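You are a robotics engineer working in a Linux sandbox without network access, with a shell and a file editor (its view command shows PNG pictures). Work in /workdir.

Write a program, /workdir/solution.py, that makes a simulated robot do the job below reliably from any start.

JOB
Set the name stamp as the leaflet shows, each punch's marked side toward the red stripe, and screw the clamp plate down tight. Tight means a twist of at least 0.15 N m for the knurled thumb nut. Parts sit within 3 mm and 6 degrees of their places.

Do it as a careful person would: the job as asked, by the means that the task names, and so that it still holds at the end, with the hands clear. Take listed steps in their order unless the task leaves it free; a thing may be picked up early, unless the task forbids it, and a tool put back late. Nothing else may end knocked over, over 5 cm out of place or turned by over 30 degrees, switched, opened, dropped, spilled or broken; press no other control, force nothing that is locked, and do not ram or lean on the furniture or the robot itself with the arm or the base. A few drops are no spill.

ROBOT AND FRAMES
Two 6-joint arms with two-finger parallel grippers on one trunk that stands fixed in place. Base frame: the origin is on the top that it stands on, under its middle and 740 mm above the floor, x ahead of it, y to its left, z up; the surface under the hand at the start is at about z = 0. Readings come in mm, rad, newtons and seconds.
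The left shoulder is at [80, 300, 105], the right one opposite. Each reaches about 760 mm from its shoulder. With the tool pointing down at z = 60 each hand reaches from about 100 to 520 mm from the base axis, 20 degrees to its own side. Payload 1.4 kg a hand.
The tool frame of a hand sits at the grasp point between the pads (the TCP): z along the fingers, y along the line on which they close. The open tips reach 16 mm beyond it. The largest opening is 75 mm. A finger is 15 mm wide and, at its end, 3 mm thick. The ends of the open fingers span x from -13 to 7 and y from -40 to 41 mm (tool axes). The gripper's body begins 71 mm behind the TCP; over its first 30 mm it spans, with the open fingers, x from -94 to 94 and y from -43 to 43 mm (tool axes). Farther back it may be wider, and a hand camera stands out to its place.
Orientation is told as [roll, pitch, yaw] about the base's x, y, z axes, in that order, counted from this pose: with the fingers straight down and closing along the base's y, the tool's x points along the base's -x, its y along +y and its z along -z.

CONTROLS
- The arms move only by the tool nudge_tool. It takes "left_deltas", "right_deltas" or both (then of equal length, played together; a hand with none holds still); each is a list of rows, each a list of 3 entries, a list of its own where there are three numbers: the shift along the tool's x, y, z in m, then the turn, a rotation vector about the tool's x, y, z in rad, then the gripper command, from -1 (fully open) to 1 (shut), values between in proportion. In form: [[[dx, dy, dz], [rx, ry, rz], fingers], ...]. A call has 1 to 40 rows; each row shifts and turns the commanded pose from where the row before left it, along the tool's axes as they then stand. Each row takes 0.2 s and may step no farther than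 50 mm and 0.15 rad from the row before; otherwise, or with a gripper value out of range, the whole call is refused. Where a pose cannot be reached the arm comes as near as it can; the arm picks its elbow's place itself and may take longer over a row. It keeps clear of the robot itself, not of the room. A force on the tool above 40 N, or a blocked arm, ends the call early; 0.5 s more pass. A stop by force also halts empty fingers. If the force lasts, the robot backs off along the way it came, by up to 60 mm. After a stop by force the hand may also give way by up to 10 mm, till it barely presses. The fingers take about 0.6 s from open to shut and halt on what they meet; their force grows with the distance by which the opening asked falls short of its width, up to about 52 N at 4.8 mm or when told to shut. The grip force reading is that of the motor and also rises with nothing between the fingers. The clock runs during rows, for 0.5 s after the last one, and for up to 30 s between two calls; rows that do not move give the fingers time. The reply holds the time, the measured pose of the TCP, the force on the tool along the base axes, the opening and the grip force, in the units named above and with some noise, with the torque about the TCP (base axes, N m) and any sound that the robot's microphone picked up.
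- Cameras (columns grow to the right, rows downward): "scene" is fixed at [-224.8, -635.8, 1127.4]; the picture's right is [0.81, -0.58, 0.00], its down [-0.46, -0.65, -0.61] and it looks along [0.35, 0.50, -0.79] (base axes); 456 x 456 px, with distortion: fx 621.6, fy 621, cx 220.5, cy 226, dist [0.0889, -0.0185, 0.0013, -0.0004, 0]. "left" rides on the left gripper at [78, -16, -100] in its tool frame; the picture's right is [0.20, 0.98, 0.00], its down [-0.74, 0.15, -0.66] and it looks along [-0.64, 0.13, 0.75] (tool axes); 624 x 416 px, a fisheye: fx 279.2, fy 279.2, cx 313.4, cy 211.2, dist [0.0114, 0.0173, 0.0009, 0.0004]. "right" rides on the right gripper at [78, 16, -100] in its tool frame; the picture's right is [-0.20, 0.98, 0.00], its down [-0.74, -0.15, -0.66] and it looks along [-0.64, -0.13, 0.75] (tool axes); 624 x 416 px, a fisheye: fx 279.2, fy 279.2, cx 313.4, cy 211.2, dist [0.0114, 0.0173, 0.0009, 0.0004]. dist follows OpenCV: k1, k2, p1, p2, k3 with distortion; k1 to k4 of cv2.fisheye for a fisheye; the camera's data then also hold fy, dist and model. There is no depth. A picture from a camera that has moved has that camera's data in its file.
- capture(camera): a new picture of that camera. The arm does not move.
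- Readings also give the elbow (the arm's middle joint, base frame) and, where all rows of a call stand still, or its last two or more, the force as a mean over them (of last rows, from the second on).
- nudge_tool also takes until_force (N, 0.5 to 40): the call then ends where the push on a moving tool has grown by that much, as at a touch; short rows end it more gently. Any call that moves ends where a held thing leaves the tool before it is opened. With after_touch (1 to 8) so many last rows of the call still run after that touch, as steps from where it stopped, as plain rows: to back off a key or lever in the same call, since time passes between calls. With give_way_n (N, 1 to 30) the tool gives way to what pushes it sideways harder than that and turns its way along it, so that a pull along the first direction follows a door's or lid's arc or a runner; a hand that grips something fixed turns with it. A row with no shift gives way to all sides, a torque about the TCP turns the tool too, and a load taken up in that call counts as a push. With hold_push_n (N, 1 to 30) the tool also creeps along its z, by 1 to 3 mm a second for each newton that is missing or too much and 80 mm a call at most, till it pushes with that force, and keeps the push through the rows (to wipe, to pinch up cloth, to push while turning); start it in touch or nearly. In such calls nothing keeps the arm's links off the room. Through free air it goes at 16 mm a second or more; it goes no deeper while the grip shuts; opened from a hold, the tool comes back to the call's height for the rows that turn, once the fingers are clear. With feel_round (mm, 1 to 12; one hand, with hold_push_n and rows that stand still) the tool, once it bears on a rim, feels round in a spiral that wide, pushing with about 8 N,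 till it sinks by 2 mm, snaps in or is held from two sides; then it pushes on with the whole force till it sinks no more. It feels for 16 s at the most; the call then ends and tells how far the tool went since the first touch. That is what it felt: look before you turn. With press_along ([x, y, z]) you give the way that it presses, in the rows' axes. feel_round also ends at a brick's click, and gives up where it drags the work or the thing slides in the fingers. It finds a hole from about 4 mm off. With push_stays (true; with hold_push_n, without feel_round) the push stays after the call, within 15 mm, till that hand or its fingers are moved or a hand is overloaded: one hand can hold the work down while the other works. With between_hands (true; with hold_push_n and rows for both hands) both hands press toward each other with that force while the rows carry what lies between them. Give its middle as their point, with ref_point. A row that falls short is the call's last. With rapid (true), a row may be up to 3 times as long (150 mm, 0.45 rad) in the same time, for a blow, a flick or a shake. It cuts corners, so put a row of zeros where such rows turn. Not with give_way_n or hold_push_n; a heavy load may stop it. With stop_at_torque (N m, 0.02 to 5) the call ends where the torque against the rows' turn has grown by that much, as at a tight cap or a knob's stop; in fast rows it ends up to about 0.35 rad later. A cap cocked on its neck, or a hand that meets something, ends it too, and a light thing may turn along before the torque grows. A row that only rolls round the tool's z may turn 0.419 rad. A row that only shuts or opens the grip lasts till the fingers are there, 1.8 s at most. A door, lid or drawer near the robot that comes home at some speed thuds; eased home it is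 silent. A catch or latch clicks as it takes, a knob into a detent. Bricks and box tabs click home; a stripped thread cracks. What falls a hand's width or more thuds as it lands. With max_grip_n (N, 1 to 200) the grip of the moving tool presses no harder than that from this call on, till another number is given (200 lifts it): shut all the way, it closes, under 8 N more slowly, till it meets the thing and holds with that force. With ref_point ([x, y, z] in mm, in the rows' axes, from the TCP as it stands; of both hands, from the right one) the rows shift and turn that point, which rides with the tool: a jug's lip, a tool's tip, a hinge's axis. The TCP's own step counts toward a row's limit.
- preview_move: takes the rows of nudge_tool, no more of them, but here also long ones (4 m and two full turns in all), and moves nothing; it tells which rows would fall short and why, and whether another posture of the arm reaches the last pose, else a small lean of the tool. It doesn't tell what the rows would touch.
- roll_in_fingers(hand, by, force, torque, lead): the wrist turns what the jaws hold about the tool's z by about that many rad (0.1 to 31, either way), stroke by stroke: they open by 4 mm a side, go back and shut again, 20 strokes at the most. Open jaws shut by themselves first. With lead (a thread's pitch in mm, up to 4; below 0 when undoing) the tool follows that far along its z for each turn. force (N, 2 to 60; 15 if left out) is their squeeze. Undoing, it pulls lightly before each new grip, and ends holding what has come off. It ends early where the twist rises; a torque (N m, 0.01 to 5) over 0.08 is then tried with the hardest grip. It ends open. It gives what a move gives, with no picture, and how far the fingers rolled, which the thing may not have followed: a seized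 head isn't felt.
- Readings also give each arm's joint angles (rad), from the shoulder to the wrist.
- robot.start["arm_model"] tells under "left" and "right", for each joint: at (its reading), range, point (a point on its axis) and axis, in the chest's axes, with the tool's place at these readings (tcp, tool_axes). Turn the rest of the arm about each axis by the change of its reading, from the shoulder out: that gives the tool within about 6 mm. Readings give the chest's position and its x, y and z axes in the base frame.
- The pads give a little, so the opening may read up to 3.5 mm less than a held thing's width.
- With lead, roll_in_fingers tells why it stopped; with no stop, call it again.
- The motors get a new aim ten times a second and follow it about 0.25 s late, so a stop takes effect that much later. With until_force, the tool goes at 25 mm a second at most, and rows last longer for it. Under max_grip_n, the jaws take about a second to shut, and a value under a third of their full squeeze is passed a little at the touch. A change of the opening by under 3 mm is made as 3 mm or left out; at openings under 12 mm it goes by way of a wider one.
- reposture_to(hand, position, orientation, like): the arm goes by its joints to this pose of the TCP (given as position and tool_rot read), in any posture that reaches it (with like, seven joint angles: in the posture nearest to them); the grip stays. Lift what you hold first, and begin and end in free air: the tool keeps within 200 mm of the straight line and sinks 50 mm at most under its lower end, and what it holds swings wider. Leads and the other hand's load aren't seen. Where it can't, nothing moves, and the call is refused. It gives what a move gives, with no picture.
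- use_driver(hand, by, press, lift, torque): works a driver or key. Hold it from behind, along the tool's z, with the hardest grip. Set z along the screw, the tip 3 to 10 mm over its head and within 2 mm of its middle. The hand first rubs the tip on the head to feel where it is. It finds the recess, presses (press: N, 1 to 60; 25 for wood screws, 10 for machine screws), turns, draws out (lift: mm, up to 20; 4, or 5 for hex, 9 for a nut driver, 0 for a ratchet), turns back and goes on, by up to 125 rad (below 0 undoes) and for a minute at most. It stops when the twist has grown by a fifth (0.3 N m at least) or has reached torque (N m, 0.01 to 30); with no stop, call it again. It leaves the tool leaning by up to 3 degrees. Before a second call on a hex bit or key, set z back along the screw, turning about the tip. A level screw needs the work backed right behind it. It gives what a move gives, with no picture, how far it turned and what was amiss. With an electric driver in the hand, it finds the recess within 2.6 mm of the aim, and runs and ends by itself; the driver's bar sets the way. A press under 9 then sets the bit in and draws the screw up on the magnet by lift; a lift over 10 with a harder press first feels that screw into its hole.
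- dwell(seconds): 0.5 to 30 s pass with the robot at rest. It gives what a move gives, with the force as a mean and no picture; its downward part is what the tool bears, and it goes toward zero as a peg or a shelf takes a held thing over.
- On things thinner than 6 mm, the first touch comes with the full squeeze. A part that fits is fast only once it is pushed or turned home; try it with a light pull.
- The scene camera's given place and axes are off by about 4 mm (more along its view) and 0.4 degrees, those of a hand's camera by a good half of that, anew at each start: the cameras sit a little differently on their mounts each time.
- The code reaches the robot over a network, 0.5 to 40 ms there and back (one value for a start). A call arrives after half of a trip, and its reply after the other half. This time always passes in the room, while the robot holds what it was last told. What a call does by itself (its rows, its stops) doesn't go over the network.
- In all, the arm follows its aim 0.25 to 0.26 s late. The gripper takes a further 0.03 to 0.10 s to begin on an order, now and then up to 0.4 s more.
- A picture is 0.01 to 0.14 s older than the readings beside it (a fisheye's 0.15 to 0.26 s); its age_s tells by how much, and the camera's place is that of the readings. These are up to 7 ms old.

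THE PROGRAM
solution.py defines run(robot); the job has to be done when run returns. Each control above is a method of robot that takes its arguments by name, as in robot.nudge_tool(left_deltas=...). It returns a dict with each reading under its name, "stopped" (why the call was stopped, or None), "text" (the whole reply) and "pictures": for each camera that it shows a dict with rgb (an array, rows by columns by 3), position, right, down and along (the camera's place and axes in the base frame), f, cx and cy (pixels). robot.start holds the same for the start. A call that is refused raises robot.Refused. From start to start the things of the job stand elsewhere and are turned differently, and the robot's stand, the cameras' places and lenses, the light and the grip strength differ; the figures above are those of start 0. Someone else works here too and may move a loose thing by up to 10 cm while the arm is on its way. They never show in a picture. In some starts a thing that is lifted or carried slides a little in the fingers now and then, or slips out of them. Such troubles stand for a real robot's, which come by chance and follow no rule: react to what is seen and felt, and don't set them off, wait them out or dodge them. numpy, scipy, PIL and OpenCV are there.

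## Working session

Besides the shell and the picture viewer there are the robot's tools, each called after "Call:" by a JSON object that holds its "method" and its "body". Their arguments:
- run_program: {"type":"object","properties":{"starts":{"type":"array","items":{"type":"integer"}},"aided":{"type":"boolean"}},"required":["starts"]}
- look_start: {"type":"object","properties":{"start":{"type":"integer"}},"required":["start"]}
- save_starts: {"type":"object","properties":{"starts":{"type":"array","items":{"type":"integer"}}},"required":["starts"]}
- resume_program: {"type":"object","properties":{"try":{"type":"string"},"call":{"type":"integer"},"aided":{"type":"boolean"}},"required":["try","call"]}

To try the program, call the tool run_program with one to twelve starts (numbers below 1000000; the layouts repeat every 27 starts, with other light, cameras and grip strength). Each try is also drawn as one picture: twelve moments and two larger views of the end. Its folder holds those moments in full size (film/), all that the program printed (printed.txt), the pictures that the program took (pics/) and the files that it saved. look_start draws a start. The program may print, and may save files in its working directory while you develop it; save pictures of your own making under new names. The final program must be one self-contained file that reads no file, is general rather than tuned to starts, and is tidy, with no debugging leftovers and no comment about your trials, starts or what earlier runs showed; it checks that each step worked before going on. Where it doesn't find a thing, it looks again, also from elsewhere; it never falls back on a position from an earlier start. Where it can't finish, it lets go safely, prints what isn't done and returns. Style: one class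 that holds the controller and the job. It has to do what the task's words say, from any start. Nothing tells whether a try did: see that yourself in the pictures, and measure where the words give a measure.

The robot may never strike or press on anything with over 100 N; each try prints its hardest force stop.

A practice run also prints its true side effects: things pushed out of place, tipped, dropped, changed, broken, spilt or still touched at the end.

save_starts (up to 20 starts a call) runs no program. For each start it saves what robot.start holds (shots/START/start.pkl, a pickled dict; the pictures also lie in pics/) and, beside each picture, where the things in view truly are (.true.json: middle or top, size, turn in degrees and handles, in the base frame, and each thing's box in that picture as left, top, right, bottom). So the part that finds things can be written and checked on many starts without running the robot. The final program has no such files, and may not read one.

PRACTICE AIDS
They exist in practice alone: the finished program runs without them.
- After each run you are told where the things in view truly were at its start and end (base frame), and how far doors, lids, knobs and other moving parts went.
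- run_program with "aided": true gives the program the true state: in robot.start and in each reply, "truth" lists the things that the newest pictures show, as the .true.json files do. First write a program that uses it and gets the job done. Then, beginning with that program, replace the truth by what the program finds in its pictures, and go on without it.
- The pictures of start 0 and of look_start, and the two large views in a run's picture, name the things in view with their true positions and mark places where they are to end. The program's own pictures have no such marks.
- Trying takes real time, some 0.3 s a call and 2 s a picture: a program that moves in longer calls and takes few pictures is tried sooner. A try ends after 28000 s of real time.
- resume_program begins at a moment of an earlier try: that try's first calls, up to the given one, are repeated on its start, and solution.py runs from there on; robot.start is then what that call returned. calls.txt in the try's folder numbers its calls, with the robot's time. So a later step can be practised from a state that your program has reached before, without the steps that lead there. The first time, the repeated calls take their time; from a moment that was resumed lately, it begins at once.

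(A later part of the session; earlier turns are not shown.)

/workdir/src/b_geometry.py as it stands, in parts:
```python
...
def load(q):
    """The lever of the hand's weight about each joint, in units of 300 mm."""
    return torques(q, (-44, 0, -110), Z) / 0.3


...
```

```bash
cd /workdir && cat src/e_room.py src/f_search.py
```

```text
    # Keeping clear of things

    def relief(self, but=()):
        """A height map with a cell per mm, in layers that are grown sideways more and more."""
        heights = np.zeros(2 * RELIEF_SPAN, np.float32)
        solids = [box(np.eye(4), *MAT, 0, MAT_TOP)] + self.solids(but)
        for points in sorted(map(corners, solids), key=lambda points: points[:, 2].max()):
            outline = (points[:, :2] + RELIEF_SPAN)[:, ::-1].round().astype(np.int32)
            cv2.fillConvexPoly(heights, cv2.convexHull(outline), points[:, 2].max())
        return np.dstack([cv2.dilate(heights, cv2.getStructuringElement(
            cv2.MORPH_ELLIPSE, (2 * grown + 1, 2 * grown + 1))) for grown in RELIEF_GROWTH])

    def clearance(self, relief, places, points):
        """For each pose, about how far the points that ride with it stay from everything."""
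        at = moved(places, points)
        cells = np.clip(at[..., :2] + RELIEF_SPAN + 0.5, 0, 2 * RELIEF_SPAN - 1).astype(int)
        above = (at[..., 2:] - relief[cells[..., 0], cells[..., 1]]).min(-2)
        room = np.maximum(above, np.r_[-np.inf, RELIEF_GROWTH[:-1]]).min(-1)
        sheet = moved(inv(self.leaflet.pose), at)
        beside = abs(sheet[..., 1]) - self.leaflet.half
        return np.minimum(room, np.maximum(-sheet[..., 0] - 2, beside - 8).min(-1))

    def outline(self, arm, opening):
        """Points on the whole hand, in the tool frame."""
        camera = np.vstack(skin(CAMERA, 14)) * (1, arm.side, 1)
        tips = [(piece + opening / 2 * Y) * (1, side, 1)
                for piece in skin(FINGER[:2], 5) for side in (1, -1)]
        return np.vstack([camera, *tips, *self.hand_points(arm, opening, 13)])

    def carried(self, arm):
        """Points on the hand and on what it holds, in the tool frame."""
        solids = self.boxes_of(arm.held, arm.held.grasp) if arm.held else []
        return np.vstack([self.outline(arm, max(arm.opening, arm.gap)),
                          *(moved(place, grid(*[np.linspace(-h, h, int(h / 6) + 2) for h in half]))
                            for place, half in solids)])

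    def above(self, arm, tool):
        """The pose straight above a tool pose at which the hand is free to travel."""
        return pose(max(0, CEILING + 4 - moved(tool, self.carried(arm))[:, 2].min()) * Z) @ tool

    def rise(self, arm):
        tool = self.tool(arm)
        goal = self.above(arm, tool)
        if goal[2, 3] > tool[2, 3] + 5:
            self.glide(arm, goal, step=7, free=False)

    def travel(self, arm, goal):
        """Takes an arm to the goal's link angles, with the other one out of the way."""
        for other in self.arms:
            if other is not arm and not other.parked:
                self.park(other)
        self.arc(arm, goal)

    def arc(self, arm, goal):
        """Moves the joints on the lowest arc that clears everything."""
        if np.isnan(goal).any():
            raise RuntimeError("a pose is out of reach")
        self.rise(arm)
        if arm.astray:
            self.resync(arm)
        start, points, s = self.links(arm), self.carried(arm), np.linspace(0, 1, 61)[:, None]
        relief = np.maximum(self.relief(but=[arm.held]), CEILING)
        ahead = np.clip(s * 1.3 - 0.15, 0, 1)
        ahead, bump = ahead ** 2 * (3 - 2 * ahead), np.sin(np.pi / 2 * np.clip(4 - abs(8 * s - 4), 0, 1))
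        best = None
        for rise in (0, .04, .08, .13, .2, .3, .45):
            path = start + (goal - start) * (ahead if rise else s) - rise * bump * np.eye(6)[1]
            tools = self.tool(arm, path)
            room = self.clearance(relief, tools, points)
            gone = np.r_[0, np.cumsum(norm(np.diff(moved(tools, points[::40]), axis=0), axis=2).max(1))]
            needed = np.minimum(11, np.minimum(min(room[0], 3) - 2 + gone / 8,
                                               min(room[-1], 3) - 2 + (gone[-1] - gone) / 8))
            if best is None or (room - needed).min() > best[0] + 1:
                best = (room - needed).min(), path, gone
            if best[0] >= 0:
                break
        spare, path, gone = best
        if spare < -8:
            raise RuntimeError("there is no clear way for the hand")
        marks = gone[-1] * eased(gone[-1] / 40 + 3)
        self.drive(arm, np.column_stack([np.interp(marks, gone, joint) for joint in path.T]))

    def park(self, arm):
        self.arc(arm, np.array([0.35 * arm.side, 0.0, 1.55, 1.35, 0, 0]))
        arm.parked = True

    # Finding things

    def find_station(self):
        """Finds the mat in the scene camera, which tells roughly where the robot stands."""
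        picture = self.robot.capture(camera="scene")["pictures"]["scene"]
        view = self.new_view(picture, camera_pose(picture))
        points = plane(np.arange(-100, 800, 4), np.arange(-800, 800, 4), MAT_TOP)
        green = view.channels[GREEN] - np.percentile(view.channels[GREEN], 94) + 25
        green = np.clip(sample(green, project(view, points)), -15, 15)
        patches = [(2, 0, 0, *MAT), (-1, 0, 0, *np.add(MAT, 40)), (-2, HOLDER_X, 0, *HOLDER),
                   (-2, PLATE_X, 0, *PLATE)]
        mat = best_place(points, green, patches, np.radians(np.arange(-20, 20.1, 1)))
        self.base = inv(mat @ pose(-MAT_TOP * Z))

    def top_view(self, points, images):
        """The mean of one image for each view of this search, at the points that they show."""
        total, count = 0, 0.3
        for view, image in zip(self.views, images):
            sight = view.pose[:3, 3] - points
            values = sample(image, project(view, points)) * (sight[..., 2] > 0.5 * norm(sight, axis=-1))
            total, count = total + values, count + abs(values)
        return total / count

    def find_leaflet(self):
        """Finds the leaflet's lower edge, where the wood ends and colourless paper begins."""
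        points = plane(np.arange(MAT[0] + 2, 300, 2), np.arange(-450, 450, 2), 6)
        paper = self.top_view(points, [view.clear * np.clip(2 - abs(view.channels[GREEN]) / 5, -1, 1)
                                       for view in self.views])
        patches = [(1, 8, 0, 8, LEAFLET_HALF), (-1, -8, 0, 8, LEAFLET_HALF),
                   (-2, 4, LEAFLET_HALF + 20, 4, 20), (-2, 4, -LEAFLET_HALF - 20, 4, 20)]
        foot = best_place(points, paper, patches, np.radians(np.arange(-15, 15.1, 0.5)))
        self.leaflet = SimpleNamespace(pose=foot @ turned(Y, LEAFLET_LEAN), half=LEAFLET_HALF)
        self.say("leaflet", foot[:2, 3], heading(foot) * 57)  # DBG

    def outlooks(self, arm):
        """The link angles of many safe poses from which an arm can look around."""
        if arm.outlooks is None:
            options = grid(range(-200, 161, 45), range(-420, 421, 60), (85, 120),
                           np.radians(np.arange(0, 360, 30)), (-25, 0, 25))
            tools = hand_poses(options[:, :3], *options[:, 3:].T)
            tools = tools[np.isfinite(self.effort(arm, tools))]
            tools = tools[self.clearance(np.maximum(self.relief(), CEILING), tools,
                                         self.outline(arm, 75)[::3]) > 11.9]
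            arm.outlooks = self.links_for(arm, tools)
        return arm.outlooks

    def sharpness(self, arm, cameras, points, normal):
        """From 0 to 1, how well camera poses show points on surfaces that face the normal."""
        sight = cameras[:, None, :3, 3] - points
        distance = norm(sight, axis=-1)
        return (sample(arm.window, pixels(arm.lens, moved(inv(cameras), points)))
                * np.clip((280 - distance) / 120, 0, 1)
                * np.clip((sight @ normal / distance - 0.64) / 0.22, 0, 1))

    def inspect(self, points, normal=Z, need=0.5):
        """Looks from places that this search has not used yet till the points are seen well."""
        cameras = [self.tool(arm, self.outlooks(arm)) @ arm.camera for arm in self.arms]
        offers = [self.sharpness(*pair, points, normal) for pair in zip(self.arms, cameras)]
        wanted, eyes = np.full(len(points), need), [view.pose[:3, 3] for view in self.views]
        for _ in range(4 + len(points) // 25):
            choices = []
            for arm, places, offer in zip(self.arms, cameras, offers):
                gain = np.minimum(offer, wanted).sum(1) / need
                for eye in eyes:
                    gain[norm(places[:, :3, 3] - eye, axis=1) < 45] = 0
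                gain[gain < 0.3 + len(points) / 150] = 0
                worth = gain / (3 + 1.5 * abs(arm.outlooks - arm.q).max(1) + 8 * arm.parked)
                choices.append((worth.max(), arm, worth.argmax(), places, offer))
            worth, arm, index, places, offer = max(choices, key=lambda choice: choice[0])
            if worth <= 0:
                return
            arm.opening = 75.0
            self.travel(arm, arm.outlooks[index])
            eyes.append(places[index, :3, 3])
            view = self.look(arm)
            if view.sure:
                wanted = np.maximum(wanted - offer[index], 0)
                self.views.append(view)
                self.note_letters(view)

    def note_letters(self, view):
        """Notes the punches that a picture shows beyond doubt, or as an earlier picture did."""
        for letter, place, match in self.letters_in(view):
            again = any(letter == other and norm(place[:3, 3] - at) < 2.5 for other, at in self.reads)
            self.reads.append((letter, place[:3, 3]))
            if match < 0.93 and not again:
                continue
            punch = self.thing_at("punch", place[:3, 3])
            if not punch:
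                punch = self.new_thing("punch", place)
                self.things.append(punch)
            if match > punch.match and not punch.seat:
                if letter in SYMMETRIC and place[:3, 0] @ punch.pose[:3, 0] < 0:
                    place = place @ turned(Z, np.pi)
                same = letter == punch.letter and place[:3, 0] @ punch.pose[:3, 0] > 0.95
                punch.sided = letter not in SYMMETRIC or (punch.sided and same)
                punch.letter, punch.pose, punch.match = letter, place, match

    def thing_at(self, kind, point):
        return next((thing for thing in self.things if thing.kind == kind
                     and norm(moved(thing.pose, body(kind)).mean(0)[:2] - point[:2]) < 12), None)

    def forget(self, thing):
        self.things = [other for other in self.things if other is not thing]

    def strays(self, kind):
        """The places where all views agree on the colour of a thing that isn't noted yet."""
        points = plane(np.arange(-250, 251, 2), np.arange(-460, 461, 2), 7)
        points[..., 2] += self.ground(points)
        solid = self.top_view(points, [self.likeness(view, kind) for view in self.views]) > 0.5
        sheet = moved(inv(self.leaflet.pose), points)
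        solid &= (sheet[..., 0] < 0) | (abs(sheet[..., 1]) > self.leaflet.half)
        labels, count = ndimage.label(ndimage.binary_opening(solid, np.ones((4, 4))))
        blobs = [points[labels == label + 1] for label in range(count)]
        self.say("strays", kind, [(blob.mean(0)[:2].round().tolist(), len(blob)) for blob in blobs])  # DBG
        return [blob.mean(0) for blob in blobs if 30 < len(blob) < 450]

    def close_views(self, point):
        """The few views of this search that show a point from nearest."""
        views = [view for view in self.views if sample(view.clear, project(view, point[None]))[0]]
        return sorted(views, key=lambda view: norm(view.pose[:3, 3] - point))[:4]

    def examine(self, kind, point):
        """Finds how a stray thing lies, by its outline from above and from the side."""
        tilts = [(0, 0), (40, 0), (90, 0)] if kind == "nut" else [(0, 0), (0, 90), (99, 0), (180, 0)]
        thing, normal = self.new_thing(kind, None), Z
        for looks in range(5):
            if looks or kind == "punch":
                self.inspect(point[None], normal)
            views = self.close_views(point)
            if self.thing_at(kind, point) or not views:
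                return
            starts = pose((*point[:2], self.ground(point)), np.outer(np.radians(range(0, 360, 30)), Z))
            starts = (starts @ resting(kind, tilts)[:, None]).reshape(-1, 4, 4)
            thing.pose, match = self.fit_outline(views, thing, starts, (4, 4, 0, 0, 0, 0.2))
            self.say("  examine", kind, point, len(views), "match %.2f" % match, thing.pose[:3, 3], thing.pose[:3, 2], np.sort(self.dbg_scores.reshape(len(tilts), -1))[:, -1], np.sort(self.dbg_scores.reshape(len(tilts), -1))[:, -4])  # DBG
            if match < 0.9 and looks >= 2:
                thing.pose, match = self.fit_outline(views, thing, np.tile(thing.pose, (20, 1, 1)),
                                                     (3, 3, 3, 0.3, 0.3, 0.3))
            point, upright = moved(thing.pose, body(kind)).mean(0), thing.pose[2, 2] > 0.95
            if match < 0.6 and looks:
                return
            if match > 0.9 and (upright and kind == "nut" or not upright and looks):
                break
            side = np.cross(Z, thing.pose[:3, 2]) if not upright else self.random.normal(size=3) * (X + Y)
            side *= np.sign(side @ (point - views[0].pose[:3, 3])) * (-1) ** looks
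            normal = (Z + 0.7 * side / (norm(side) + 1e-6)) / 1.22
        if match > 0.8:
            self.things.append(thing)

    def look_over(self, middle, radius):
        """Begins a new search: looks over the part of the table that lies around a point."""
        points = grid(range(-200, 201, 20), range(-400, 401, 20), 30)
        self.views, self.reads = [], []
        self.inspect(points[norm(points[:, :2] - middle[:2], axis=1) < radius], need=0.15)

    def note_strays(self, middle, radius):
        for kind in ("punch", "nut"):
            for point in self.strays(kind):
                if norm(point[:2] - middle[:2]) < radius + 20 and not self.thing_at(kind, point):
                    self.examine(kind, point)
        for punch in self.things:
            for view in self.close_views(punch.pose[:3, 3]) if punch.letter else ():
                self.note_mark(view, punch)
        self.say("things", [(t.letter or t.kind, t.pose[:2, 3].round().astype(int).tolist(), round(heading(t.pose) * 57.3), round(t.match, 2)) for t in self.things if not t.seat])  # DBG

    def search(self, middle=np.zeros(2), radius=500):
        self.look_over(middle, radius)
        self.note_strays(middle, radius)

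    def find_marked_side(self, punch):
        """Turns the noted pose of a punch with a symmetric letter so that -y is its marked side."""
        self.views = []
        for side in (-1, 1, -1, 1):
            normal = (0.8 * side * punch.pose[:3, 1] + 0.6 * Z)
            seen = len(self.views)
            self.inspect(moved(punch.pose, [MARK_Z * Z]), normal)
            for view in self.views[seen:]:
                self.note_mark(view, punch)
            if punch.sided:
                return
        self.forget(punch)
        raise RuntimeError(f"the marked side of punch {punch.letter} was not seen")

    def note_mark(self, view, punch):
        if punch.sided:
            return
        place, match = self.fit_letter(view, punch.letter, punch.pose)
        for side in (-1, 1) if match > 0.75 else ():
            contrast = self.side_contrast(view, punch, place, side)
            if contrast is not None and not 0.085 < contrast < 0.15:
                self.say("  mark", punch.letter, punch.pose[:2, 3], side, round(contrast, 3))  # DBG
                if (contrast > 0.1) == (side > 0):
                    punch.pose = punch.pose @ turned(Z, np.pi)
                punch.sided = True
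```

```bash
cd /workdir && cat solution.py; echo ------; cat dev/rp.py; echo -----; cat dev/ex.py; echo ----; cat tr.py dev/lay.py dev/cam.py dev/sheet.py; ls runs; ls runs/014*; 
```

```text
import sys; sys.path.insert(0,'/workdir/dev')
from ex import *
def run(robot):
    s=E(robot); t00=time.time(); s.say('t0',t00)
    for a in s.arms: s.mount_camera(a)
    T={(t['name'],tuple(t['centre'])):t for t in robot.start['truth']}
    for a in s.arms: s.park(a)
    s.find_station(); T.update({(t['name'],tuple(t['centre'])):t for t in robot.capture(camera='scene')['truth']}); T=list(T.values())
    pl=[t for t in T if t['name']=='clamp plate'][0]['centre']; o=np.array([pl[0]+85,pl[1],0])
    for t in T:
        c=np.array(t['centre'])-o
        if 'punch' in t['name']: s.things.append(SimpleNamespace(kind='punch',pose=pose((*c[:2],t['foot_top_z'][0]),np.radians(t['yaw'])*Z),seat=None))
        if 'nut' in t['name']: s.things.append(SimpleNamespace(kind='nut',pose=pose((*c[:2],9.2)),seat=None))
    arm=s.arms[0] if o[1]>=0 else s.arms[1]; sd=arm.side
    def calib(arm):
      for x,y,yaw,lean in((-20,230,0,-10),(-30,100,-1.5,10),(30,160,-.5,0),(0,250,-1.5,0)):
        s.travel(arm,s.links_for(arm,pose((x,y*arm.side,100),yaw*arm.side*Z)@DOWN@turned(Y,-np.radians(lean)))); v=s.look(arm)
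    calib(arm); P=s.plate
    g=pose(5*Z)@turned(Z,-sd*np.pi/2)@DOWN@turned(Y,-np.radians(20))@pose(-10*Z)
    s.travel(arm,s.links_for(arm,pose(35*Z)@P.pose@g)); v=s.look(arm); p,c=s.fit_plate(v,P.pose); s.say('plate hover',twist(inv(P.pose)@p),c,v.fit.share); s.snap(v,'hover')
    s.glide(arm,P.pose@g); s.settle(arm,P.pose@g,1); s.grip(arm,0); P.untouched=False
    v=s.look(arm); p,c=s.fit_plate(v,P.pose); s.say('closed',arm.gap,twist(inv(P.pose)@p)*[1,1,1,57,57,57],c,v.fit.share); s.snap(v,'closed')
    P.grasp=inv(s.tool(arm))@p; arm.held=P
    def again(tag):
        v=s.look(arm); p,c=s.fit_plate(v,P.pose,(.5,1,1,.03,.005,.005)); s.say(tag,'inhand',twist(inv(P.pose)@p)*[1,1,1,57,57,57],c,'share',v.fit.share,v.fit.good.sum(),'innov',v.fit.six*[1,1,1,57,57,57],'at',twist(inv(goal)@p)*[1,1,1,57,57,57],arm.reply[arm.name+'_contact_force']); s.snap(v,tag); return p
    goal=s.holder@pose(HOLDER_TOP*Z)
    s.glide(arm,pose(34*Z)@s.tool(arm)); P.grasp=inv(s.tool(arm))@again('lifted')
    s.glide(arm,pose((-70,0,25))@goal@inv(P.grasp)); again('beside')
    s.glide(arm,pose((0,0,19))@goal@inv(P.grasp),step=8); again('above'); s.say(s.settle(arm,pose((0,0,18))@goal@inv(P.grasp),.4)); 
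    for k in range(6):
        s.glide(arm,pose((0,0,10))@goal@inv(P.grasp),step=1.5,free=False); p=again('down')
        if p[2,3]<HOLDER_TOP+12.5 and abs(p[2,1])<.015: break
        s.glide(arm,*[pose((2*np.cos(a),2*np.sin(a),10))@goal@inv(P.grasp) for a in np.arange(0,7,1.05)],step=3,free=False); p=again('wiggled')
        if p[2,3]<HOLDER_TOP+12.5 and abs(p[2,1])<.015: break
        s.glide(arm,pose((0,0,19))@goal@inv(P.grasp)); s.settle(arm,pose((0,0,18))@goal@inv(P.grasp),.4)
    s.glide(arm,pose((0,0,3))@goal@inv(P.grasp),step=2,free=False); again('low'); s.grip(arm,75); arm.held=None; P.pose=goal
    s.glide(arm,pose(40*Z)@s.tool(arm)); v=s.look(arm); p,c=s.fit_plate(v,goal,(1,1,3,.03,.03,.01)); s.say('laid',twist(inv(goal)@p)*[1,1,1,57,57,57],c,v.fit.share); s.snap(v,'laid'); P.untouched=True
    # nut
    opts=[]
    for a in s.arms:
        stud=s.holder@pose((0,a.side*STUD_Y,STUD_TOP))
        for n in s.things:
            if n.kind!='nut': continue
            for lean in (0,):
              for y1 in np.arange(0,6.28,.26):
                g=pose(8*Z)@turned(Z,y1)@DOWN@pose(-10*Z); L=s.links_for(a,np.array([n.pose@g,pose(35*Z)@n.pose@g]))
                if not np.isnan(L).any(): opts.append((abs(L[0,5])+(a is not arm),a,n,g,stud))
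    if not opts: s.say('no nut'); return
    _,a,n,g,stud=min(opts,key=lambda o:o[0])
    if a is not arm: arm=a; calib(arm)
    arm.opening=40.; s.travel(arm,s.links_for(arm,pose(35*Z)@n.pose@g)); v=s.look(arm); p,c=s.fit_nut(v,n.pose); s.say('nut hover',twist(inv(n.pose)@p),c); n.pose=p; s.snap(v,'nuthover',p[:3,3])
    s.glide(arm,n.pose@g); s.settle(arm,n.pose@g,.7); s.grip(arm,0); v=s.look(arm); p,c=s.fit_nut(v,n.pose); n.grasp=inv(s.tool(arm))@p; arm.held=n; s.snap(v,'nutheld',p[:3,3])
    s.say('nut closed',arm.gap,twist(inv(n.pose)@p),c,n.grasp[:3,3]); s.glide(arm,pose(45*Z)@s.tool(arm),step=8)
    ys=np.arange(0,6.28,.05); L=s.links_for(arm,stud@turned(Z,ys)@inv(n.grasp),.1); stud=stud@turned(Z,ys[np.nanargmin(L[:,5])]); ig=inv(n.grasp); ys=np.arange(0,6,.05); ok=~np.isnan(s.links_for(arm,stud@turned(Z,-ys)@ig,.1)[:,5]); span=ys[np.argmin(ok[3:])+2]; s.say('span',span)
    def st(tag,look=True):
        if look: v=s.look(arm); p,c=s.fit_nut(v,s.tool(arm)@n.grasp,(1,1,0,0,0,0)); s.snap(v,tag,stud[:3,3]); ex=(twist(inv(s.tool(arm)@n.grasp)@p)[:2],c,v.fit.share)
        else: ex=()
        q=s.tool(arm)@n.grasp; s.say(tag,q[:3,3]-stud[:3,3],q[:3,2]*57,*ex,arm.gap,arm.reply['clock'])
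    s.travel(arm,s.links_for(arm,pose(12*Z)@stud@ig)); st('above'); s.glide(arm,pose(3*Z)@stud@ig); s.settle(arm,pose(2*Z)@stud@ig,.4); st('settled',0)
    s.glide(arm,pose(-3*Z)@stud@ig,step=1.5,free=False); st('down')
    V=[]
    def stroke(z0,z1,a0,a1,step,**o):
        f=np.linspace(0,1,int(abs(a1-a0)/step)+2)[1:]
        try: s.drive(arm,s.links_for(arm,stud@pose(np.outer(z0+(z1-z0)*f,Z),np.outer(-(a0+(a1-a0)*f),Z))@ig,0),free=False,**o); return True
        except Trouble as e: s.say('  stop',e); return False
    def tr(tag):
        r=arm.reply; st(tag,0); s.say('     lag',(arm.aim-arm.q)*1e3,'F',r[arm.name+'_contact_force'],'T',r[arm.name+'_wrist_torque'],'ang',-heading(inv(stud)@s.tool(arm)@n.grasp)%6.283,[l for l in r['text'].split('\n') if not l.startswith(('left_','right_','chest','clock'))])
    def tru():
        r=robot.capture(camera=arm.name); v=s.new_view(r['pictures'][arm.name],None,arm); s.register(arm,v); V.append((r['pictures'][arm.name],v.pose,arm.gap)); pickle.dump(V,open('V.pkl','wb'))
        t=min([t for t in r['truth'] if 'nut' in t['name']] or [None],key=lambda t:t and norm(t['centre'][:2]-o[:2]-stud[:2,3])); s.say('     TRUE',t and (t['centre']-o-stud[:3,3],t['yaw'],t['tilt'],t['foot_top_z']))
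    grip={0:200,1:20,2:30}[int(os.getcwd().split('start')[-1])%3]; s.say('grip',grip)
    tru()
    for k in range(4):
        stroke(-3,-4,0,span,.135); tr('first'); tru()
        s.glide(arm,stud@pose(5*Z,-span*Z)@ig,step=2,free=False); tr('pulled'); tru()
        if (s.tool(arm)@n.grasp)[2,3]<STUD_TOP+2: break
        stroke(5,5,span,0,.135); s.settle(arm,pose(2*Z)@stud@ig,.4); s.glide(arm,pose(-3*Z)@stud@ig,step=1.5,free=False); st('down')
    else: return
    z=-span*1.25/6.283; s.glide(arm,stud@pose(z*Z,-span*Z)@ig,step=3,free=False); arm.held=None
    for k in range(16):
        s.grip(arm,38); stroke(z,z,span,0,.4,rapid=True); st('back',0); s.grip(arm,0,max_grip_n=grip); z1=z-span*1.25/6.283
        ok=stroke(z,z1,0,span,.3,rapid=True,stop_at_torque=.25); tr('stroke %d'%k); tru(); z=z1
        if not ok: break
    if not ok:
        a=-heading(inv(stud)@s.tool(arm)@n.grasp)%6.283; s.grip(arm,38); tr('opened'); s.resync(arm); tr('resync'); stroke(z,z,a,1,.135); s.settle(arm,stud@pose(z*Z,-1*Z)@ig,.5); s.grip(arm,0); tr('regrip'); tru(); a=1
        for d in (.03,.03,.03,.03,.05,.05,.1,.2):
            stroke(z,z,a,a+d,.02); a+=d; tr('to %.2f'%a); tru()
    s.grip(arm,45); s.resync(arm); s.glide(arm,pose(40*Z)@s.tool(arm)); tru(); s.say('t',time.time()-t00)
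------
import sys,pickle,time; sys.path.insert(0,'/workdir/dev')
from job import *
import cam
np.set_printoptions(precision=2,suppress=True,linewidth=200)
def replay(run,st):
    log=pickle.load(open(f'runs/{run}/log.pkl','rb')); T={}
    for x in log:
        if x[0]=='pic':
            for t in x[2].get('truth') or []: T[t['name'],tuple(t['centre'])]=t
    T=list(T.values()); pl=[t for t in T if t['name']=='clamp plate'][0]['centre']; o=np.array([pl[0]+85,pl[1],0])
    j=StampSetter(SimpleNamespace(start=pickle.load(open(f'shots/{st}/start.pkl','rb')))); j.base=pose(-o+[6,-5,0])
    for t in T: t['c']=np.array(t['centre'])-o
    for arm in j.arms: j.mount_camera(arm)
    V=[]
    for x in log:
        if x[0]=='mv':
            arm=j.arms[x[1]=='right']; j.read(arm,x[3]); s=arm.side; c=x[2]; aim=np.array([-s*c[0],c[1],c[2],c[3],-s*(c[4]-np.pi/2),-s*c[5]]); arm.way=np.sign(aim-arm.q)
        elif x[1]!='scene':
            arm=j.arms[x[1]=='right']; v=j.new_view(x[2]['pictures'][x[1]],None,arm); v.fit=j.register(arm,v); v.arm=arm; V.append(v)
    return j,T,V
if __name__=='__main__':
  for run,st in(('007_start0',0),('007_start14',14),('007_start25',25)):
    t0=time.time(); j,T,V=replay(run,st); t1=time.time()
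    print(run,'t',(t1-t0)/len(V),'share',np.percentile([v.fit.share for v in V],[0,10,50]),'unsure',[i for i,v in enumerate(V) if not v.sure],'innov',np.percentile([norm(v.fit.six[:3]) for v in V],[50,90,100]),np.percentile([norm(v.fit.six[3:])*1e3 for v in V],[50,90,100]))
    P=[t for t in T if 'punch' in t['name'] and not t['tilt']]; false=[]
    for v in V:
        for l,p,c in j.letters_in(v):
            t=min(P,key=lambda t:norm(t['c'][:2]-p[:2,3]))
            if norm(t['c'][:2]-p[:2,3])<4: t.setdefault('o',[]).append((l,c,*(p[:2,3]-t['c'][:2]),(np.degrees(heading(p))-t['yaw']+90)%180-90,norm(v.pose[:3,3]-p[:3,3]))); t.setdefault('r',[]).append((v.pose[:3,3],p[:3,3]+FACE_Z*Z,c))
            elif l not in 'ELK' or abs(p[0,3]+19)>4: false.append((round(float(c),2),l,p[:2,3].round().tolist()))
    print('t',(time.time()-t1)/len(V),'false',sorted(false)[::-1][:8])
    for t in P:
        o=t.get('o',[]); g=np.array([x[1:] for x in o if x[1]>.8]).reshape(-1,5)
        r=[x for x in t.get('r',[]) if x[2]>.94]; A=np.eye(3)*1e-6; b=np.zeros(3)
        for e,p,c in r: d=(p-e)/norm(p-e); Q=np.eye(3)-np.outer(d,d); A+=Q; b+=Q@p
        x=np.linalg.solve(A,b); print(t['c'],''.join(x[0] for x in o),*( (g.std(0)[1:4],) if len(g) else ()),x-t['c']*[1,1,0] if np.linalg.eigvalsh(A)[0]>.4 else '')
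-----
import sys,pickle,time,os; sys.path.insert(0,'/workdir/dev')
from job import *
np.set_printoptions(precision=2,suppress=True,linewidth=200)
def G(quarter,lean,shift=0): return pose((shift,0,22.5))@turned(Z,quarter*np.pi/2)@DOWN@turned(Y,-np.radians(lean))@pose(-10*Z)
class E(StampSetter):
    n=0
    def say(s,*a): print(*a,file=open('log.txt','a'))
    def snap(s,v,name,at=None):
        im=v.lens['rgb']
        if at is not None:
            u=project(v,at).round().astype(int); u=np.clip(u,(80,60),(543,355)); im=cv2.resize(im[u[1]-60:u[1]+60,u[0]-80:u[0]+80],None,fx=2.5,fy=2.5,interpolation=cv2.INTER_CUBIC)
        s.n+=1; cv2.imwrite('%03d_%s.png'%(s.n,name),(255*(im/255.)**.7).astype(np.uint8)[:,:,::-1])
    def scan(s,v):
        for l,p,c in s.letters_in(v):
            if c<.93: continue
            t=[t for t in s.things if norm(t.pose[:3,3]-p[:3,3])<12]
            if not t: s.things.append(SimpleNamespace(kind='punch',pose=p,letter=l,seat=None,c=c))
            elif c>t[0].c: t[0].pose,t[0].letter,t[0].c=p,l,c
    def begin(s,arm):
        for a in s.arms: s.mount_camera(a)
        for a in s.arms: s.park(a)
        s.find_station()
        for x,y,yaw,lean in((-20,230,0,-10),(60,230,-.5,0),(-30,100,-1.5,10),(30,60,-1.5,20),(-80,200,.6,-10),(0,250,-1.5,0)):
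            s.travel(arm,s.links_for(arm,pose((x,y*arm.side,100),yaw*arm.side*Z)@DOWN@turned(Y,-np.radians(lean)))); v=s.look(arm); s.scan(v)
        s.say([(t.letter,t.pose[:2,3].round().tolist(),round(np.degrees(heading(t.pose)))) for t in s.things])
    def take(s,arm,g):
        best=None
        for t in s.things:
            if t.seat: continue
            for flip in (0,np.pi):
                tool=t.pose@turned(Z,flip)@g
                if np.isnan(s.links_for(arm,np.array([tool,pose(HOVER*Z)@tool]))).any(): continue
                r=s.clearance(s.relief(but=[t]),tool[None],s.outline(arm,26))[0]
                if r>6 and t.letter not in 'EKL' and best is None: best=t,flip
        t,flip=best; g=turned(Z,flip)@g; arm.opening=26.
        s.travel(arm,s.links_for(arm,pose(HOVER*Z)@t.pose@g)); e0=twist(inv(pose(HOVER*Z)@t.pose@g)@s.tool(arm))[:3]
        v=s.look(arm); p,c=s.fit_letter(v,t.letter,t.pose); s.say('hover',t.letter,e0,twist(inv(t.pose)@p),c); t.pose=p; s.snap(v,'hover',p[:3,3]+20*Z)
        s.glide(arm,t.pose@g); e0=twist(inv(t.pose@g)@s.tool(arm))[:3]; e=s.settle(arm,t.pose@g,1.); s.grip(arm,0)
        v=s.look(arm); p,c=s.fit_letter(v,t.letter,t.pose); s.snap(v,'held',p[:3,3]+20*Z)
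        tool=s.tool(arm); y=tool[:3,1]*np.sign(tool[:3,1]@p[:3,1]); z=Z-y*(y@Z); z/=norm(z); P=np.eye(4); P[:3,:3]=np.column_stack([np.cross(y,z),y,z]); P[:3,3]=p[:3,3]+FACE_Z*(Z-z)
        t.grasp=inv(tool)@P; arm.held=t; t.flip=flip
        s.say('closed',e0,e,arm.gap,'moved',twist(inv(t.pose)@p),c,'pads vs letter',twist(inv(P)@p)[3:]*57.3,'grasp',twist(g@t.grasp),'y',moved(t.grasp,[22*Z])[0,1])
        s.glide(arm,pose(HOVER*Z)@tool,step=8); return t
----
import json
def truth(i):
    seen={}
    for c in ['scene','left','right']:
        for t in json.load(open(f'shots/{i}/pics/000_{c}.true.json'))['things']:
            seen[(t['name'],tuple(t['centre']))]=t
    return list(seen.values())
if __name__=='__main__':
  import collections
  for i in range(27):
    T=truth(i)
    print(i,dict(collections.Counter(t['name'] for t in T)))
    for t in T:
        if 'punch' not in t['name'] or t['tilt']!=0: print('    ',t['name'],t['centre'],t['size'],t['yaw'],t['tilt'],t['foot_top_z'], {k:v for k,v in t.items() if k not in ('name','centre','size','yaw','tilt','foot_top_z','box')} or '')
import sys; sys.path.insert(0,'/workdir')
from tr import *
import numpy as np
for i in range(27):
    T=truth(i); pl=[t for t in T if t['name']=='clamp plate']
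    o=np.array(pl[0]['centre'])+[85,0,0] if pl else np.zeros(3)
    n=sum(t['name']=='letter punch' for t in T)
    print(i,'mat',o[:2].astype(int).tolist(),'pyaw',pl[0]['yaw'] if pl else None,'n',n,'nuts',[(np.array(t['centre'])[:2].astype(int).tolist(),t['tilt']) for t in T if 'nut' in t['name']],'lying',[(np.array(t['centre']).astype(int).tolist(),int(t['yaw']),t['tilt']) for t in T if 'punch' in t['name'] and t['tilt']])
import numpy as np, cv2, pickle
from kin import *
def campose(p):
    R=np.array([p['right'],p['down'],p['along']]).T
    U,_,V=np.linalg.svd(R); return T(U@V,p['position'])
def proj(p,M,X):
    c=(np.asarray(X,float)-M[:3,3])@M[:3,:3]; d=p['dist']
    if p['model']=='fisheye':
        r=np.hypot(c[...,0],c[...,1])+1e-9; th=np.arctan2(r,c[...,2]); t2=th*th
        k=th*(1+t2*(d[0]+t2*(d[1]+t2*(d[2]+t2*d[3]))))/r
        x,y=c[...,0]*k,c[...,1]*k
    else:
        a,b=c[...,0]/c[...,2],c[...,1]/c[...,2]; r2=a*a+b*b; k=1+r2*(d[0]+r2*(d[1]+r2*d[4]))
        x=a*k+2*d[2]*a*b+d[3]*(r2+2*a*a); y=b*k+d[2]*(r2+2*b*b)+2*d[3]*a*b
    return np.stack([p['f']*x+p['cx'],p['fy']*y+p['cy']],-1)
def ortho(p,M,z,x0,x1,y0,y1,s):
    xs=np.arange(x1,x0,-1/s); ys=np.arange(y1,y0,-1/s)
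    X=np.stack(np.broadcast_arrays(xs[:,None],ys[None,:],z),-1); uv=proj(p,M,X).astype(np.float32)
    return cv2.remap(p['rgb'],uv[...,0],uv[...,1],cv2.INTER_CUBIC)
def pics(run):
    return [(c,r['pictures'][c],last,r.get('truth')) for k,c,r,last in pickle.load(open(run+'/log.pkl','rb')) if k=='pic']
def save(n,im,s=1): cv2.imwrite('/workdir/v/'+n+'.png',cv2.resize(np.ascontiguousarray(im),None,fx=s,fy=s,interpolation=cv2.INTER_CUBIC)[:,:,::-1])
def grid(ims,n):
    ims=list(ims)+[np.zeros_like(ims[0])]*(-len(ims)%n)
    return np.vstack([np.hstack(ims[i:i+n]) for i in range(0,len(ims),n)])
import sys,glob,cv2,numpy as np
fs=sorted(glob.glob(sys.argv[1])); n=int(sys.argv[2]) if len(sys.argv)>2 else 4; sc=float(sys.argv[3]) if len(sys.argv)>3 else 1
I=[cv2.imread(f) for f in fs]; I=[cv2.resize(i,I[0].shape[1::-1]) for i in I]
for i,f in zip(I,fs): cv2.putText(i,f.split('/')[-1][:-4],(3,16),0,.55,(0,255,255),2)
I+=[np.zeros_like(I[0])]*(-len(I)%n)
cv2.imwrite('/workdir/v/a.png',cv2.resize(np.vstack([np.hstack(I[i:i+n]) for i in range(0,len(I),n)]),None,fx=sc,fy=sc,interpolation=cv2.INTER_AREA))
003_start19
004_start0
005_start0
006_start0
007_start0
007_start14
007_start25
008_start19
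009_start0
010_start3
011_start3
012_start25
013_start18
013_start24
013_start7
014_start24
014_start26
014_start7
runs/014_start24:
001_hover.png
002_closed.png
003_lifted.png
004_beside.png
005_above.png
006_down.png
007_wiggled.png
008_low.png
009_laid.png
010_nuthover.png
011_nutheld.png
012_above.png
013_down.png
V.pkl
calls.txt
film
film.png
log.txt
pics
printed.txt
solution.py

runs/014_start26:
001_hover.png
002_closed.png
003_lifted.png
004_beside.png
005_above.png
006_down.png
007_wiggled.png
008_down.png
009_wiggled.png
010_low.png
011_laid.png
012_nuthover.png
013_nutheld.png
014_above.png
015_down.png
V.pkl
calls.txt
film
film.png
log.txt
pics
printed.txt
solution.py

runs/014_start7:
001_hover.png
002_closed.png
003_lifted.png
004_beside.png
005_above.png
006_down.png
007_wiggled.png
008_down.png
009_wiggled.png
010_down.png
011_low.png
012_laid.png
013_nuthover.png
014_nutheld.png
015_above.png
016_down.png
V.pkl
calls.txt
film
film.png
log.txt
pics
printed.txt
solution.py
```

```bash
cd /workdir && python3 dev/lay.py; ls shots/0 shots/0/pics; python3 -c "
import json
t=json.load(open('shots/0/pics/000_scene.true.json'))
print(json.dumps(t)[:3500])"
```

```text
0 mat [345, 0] pyaw -90.0 n 12 nuts [([488, 32], 0), ([467, -143], 0)] lying []
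1 mat [295, 100] pyaw -90.0 n 13 nuts [([428, 273], 0), ([403, 63], 0)] lying []
2 mat [345, 50] pyaw -90.0 n 13 nuts [([419, 222], 0), ([464, -95], 0)] lying [([158, 193, 8], 92, 100)]
3 mat [345, -50] pyaw -90.0 n 13 nuts [([504, 170], 0), ([478, -86], 0)] lying [([536, -320, 8], 90, 100)]
4 mat [345, 50] pyaw -90.0 n 13 nuts [([489, -14], 0), ([498, -97], 0)] lying [([543, 330, 8], 97, 100), ([164, 14, 8], 180, 90)]
5 mat [345, 50] pyaw -90.0 n 13 nuts [([479, 87], 0), ([465, -39], 0)] lying []
6 mat [345, 50] pyaw -90.0 n 13 nuts [([392, 285], 0), ([454, -83], 0)] lying [([151, -203, 8], 153, 90), ([146, -33, 8], -92, 100), ([279, 456, 8], 16, 90)]
7 mat [295, 0] pyaw -90.0 n 13 nuts [([403, 123], 0), ([389, -126], 0)] lying []
8 mat [345, 150] pyaw -90.0 n 13 nuts [([459, 236], 0), ([458, -23], 0)] lying [([528, 224, 8], -135, 90)]
9 mat [295, 0] pyaw -90.0 n 13 nuts [([386, 225], 0), ([403, -155], 0)] lying [([102, -155, 8], -95, 90)]
10 mat [345, 100] pyaw -90.0 n 13 nuts [([447, 28], 0), ([438, 112], 0)] lying [([152, 95, 8], -68, 90)]
11 mat [345, 50] pyaw -90.0 n 13 nuts [([501, 51], 0), ([486, -19], 0)] lying [([145, -215, 8], -103, 100)]
12 mat [295, 50] pyaw -90.0 n 13 nuts [([402, 219], 0), ([426, -23], 0)] lying []
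13 mat [295, 0] pyaw -90.0 n 13 nuts [([450, 52], 0), ([439, -228], 0)] lying [([105, -30, 8], -97, 90)]
14 mat [295, 0] pyaw -90.0 n 13 nuts [([442, 140], 0), ([429, -200], 0)] lying [([102, -179, 8], 69, 90), ([93, 130, 8], -134, 90), ([105, 191, 8], 76, 100), ([101, -105, 8], -91, 100)]
15 mat [345, 50] pyaw -90.0 n 13 nuts [([443, 21], 0), ([436, 123], 0)] lying [([162, -279, 8], 145, 90)]
16 mat [345, 50] pyaw -90.0 n 13 nuts [([421, 239], 0), ([489, -150], 0)] lying []
17 mat [295, -50] pyaw -90.0 n 13 nuts [([459, 97], 40), ([371, -246], 0)] lying []
18 mat [295, 0] pyaw -90.0 n 13 nuts [([313, 229], 0), ([459, 20], 42)] lying []
19 mat [295, -100] pyaw -90.0 n 13 nuts [([435, 17], 0), ([447, -235], 0)] lying [([105, -63, 8], 92, 100)]
20 mat [345, 50] pyaw -90.0 n 13 nuts [([498, 215], 0), ([450, 79], 0)] lying [([155, 74, 8], 4, 90), ([144, -205, 8], -80, 90)]
21 mat [345, -50] pyaw -90.0 n 13 nuts [([467, -52], 0), ([476, -207], 0)] lying []
22 mat [345, 150] pyaw -90.0 n 13 nuts [([467, 207], 0), ([423, -31], 0)] lying [([148, 467, 8], 161, 90)]
23 mat [345, -50] pyaw -90.0 n 13 nuts [([466, 178], 0), ([477, -160], 0)] lying []
24 mat [345, -50] pyaw -90.0 n 13 nuts [([325, 132], 0), ([400, -220], 0)] lying []
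25 mat [345, 50] pyaw -90.0 n 13 nuts [([437, 278], 0), ([475, -34], 0)] lying [([521, 105, 8], 83, 90), ([152, -128, 8], 70, 100)]
26 mat [295, 0] pyaw -90.0 n 13 nuts [([395, 200], 0), ([406, 21], 0)] lying [([203, -401, 8], -14, 100)]
shots/0:
pics
start.pkl

shots/0/pics:
000_left.json
000_left.png
000_left.true.json
000_right.json
000_right.png
000_right.true.json
000_scene.json
000_scene.png
000_scene.true.json
{"time_s": 0.0, "things": [{"name": "letter punch", "centre": [223.0, -336.0, 25.0], "size": [15.0, 18.0, 31.0], "yaw": -54.0, "tilt": 0, "foot_top_z": [9.0, 40.0], "box": [316, 361, 328, 377]}, {"name": "letter punch", "centre": [398.0, 201.0, 25.0], "size": [15.0, 18.0, 31.0], "yaw": -53.0, "tilt": 0, "foot_top_z": [9.0, 40.0], "box": [226, 155, 234, 168]}, {"name": "letter punch", "centre": [160.0, 103.0, 16.0], "size": [15.0, 18.0, 31.0], "yaw": -21.0, "tilt": 0, "foot_top_z": [0.0, 31.0], "box": [166, 228, 174, 243]}, {"name": "letter punch", "centre": [318.0, 99.0, 25.0], "size": [15.0, 18.0, 31.0], "yaw": 90.0, "tilt": 0, "foot_top_z": [9.0, 40.0], "box": [223, 195, 233, 209]}, {"name": "letter punch", "centre": [342.0, 156.0, 25.0], "size": [15.0, 18.0, 31.0], "yaw": 174.0, "tilt": 0, "foot_top_z": [9.0, 40.0], "box": [218, 175, 227, 190]}, {"name": "letter punch", "centre": [493.0, -276.0, 25.0], "size": [15.0, 18.0, 31.0], "yaw": 100.0, "tilt": 0, "foot_top_z": [9.0, 40.0], "box": [394, 272, 406, 285]}, {"name": "letter punch", "centre": [437.0, 258.0, 25.0], "size": [15.0, 18.0, 31.0], "yaw": -17.0, "tilt": 0, "foot_top_z": [9.0, 40.0], "box": [225, 135, 233, 148]}, {"name": "letter punch", "centre": [444.0, 96.0, 25.0], "size": [15.0, 18.0, 31.0], "yaw": 41.0, "tilt": 0, "foot_top_z": [9.0, 40.0], "box": [267, 172, 276, 186]}, {"name": "letter punch",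 "centre": [236.0, 225.0, 25.0], "size": [15.0, 18.0, 31.0], "yaw": 177.0, "tilt": 0, "foot_top_z": [9.0, 40.0], "box": [164, 177, 173, 191]}, {"name": "letter punch", "centre": [477.0, -12.0, 25.0], "size": [15.0, 18.0, 31.0], "yaw": -133.0, "tilt": 0, "foot_top_z": [9.0, 40.0], "box": [308, 195, 316, 208]}, {"name": "letter punch", "centre": [165.0, -53.0, 16.0], "size": [15.0, 18.0, 31.0], "yaw": -60.0, "tilt": 0, "foot_top_z": [0.0, 31.0], "box": [207, 276, 216, 291]}, {"name": "letter punch", "centre": [442.0, 15.0, 25.0], "size": [15.0, 18.0, 31.0], "yaw": -61.0, "tilt": 0, "foot_top_z": [9.0, 40.0], "box": [288, 195, 298, 209]}, {"name": "clamp plate", "centre": [260.0, 0.0, 22.0], "size": [254.0, 56.0, 6.0], "yaw": -90.0, "tilt": 0, "foot_top_z": [19.0, 25.0], "box": [191, 200, 279, 290]}, {"name": "knurled thumb nut", "centre": [488.0, 32.0, 14.0], "size": [26.0, 26.0, 10.0], "yaw": 168.0, "tilt": 0, "foot_top_z": [9.0, 20.0], "box": [298, 185, 309, 195]}, {"name": "knurled thumb nut", "centre": [467.0, -143.0, 14.0], "size": [26.0, 26.0, 10.0], "yaw": 55.0, "tilt": 0, "foot_top_z": [9.0, 20.0]}, {"name": "spare punch", "centre": [326.0, -276.0, 25.0], "size": [15.0, 18.0, 31.0], "yaw": -85.0, "tilt": 0, "foot_top_z": [9.0, 40.0], "box": [335, 310, 347, 326]}]}
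```

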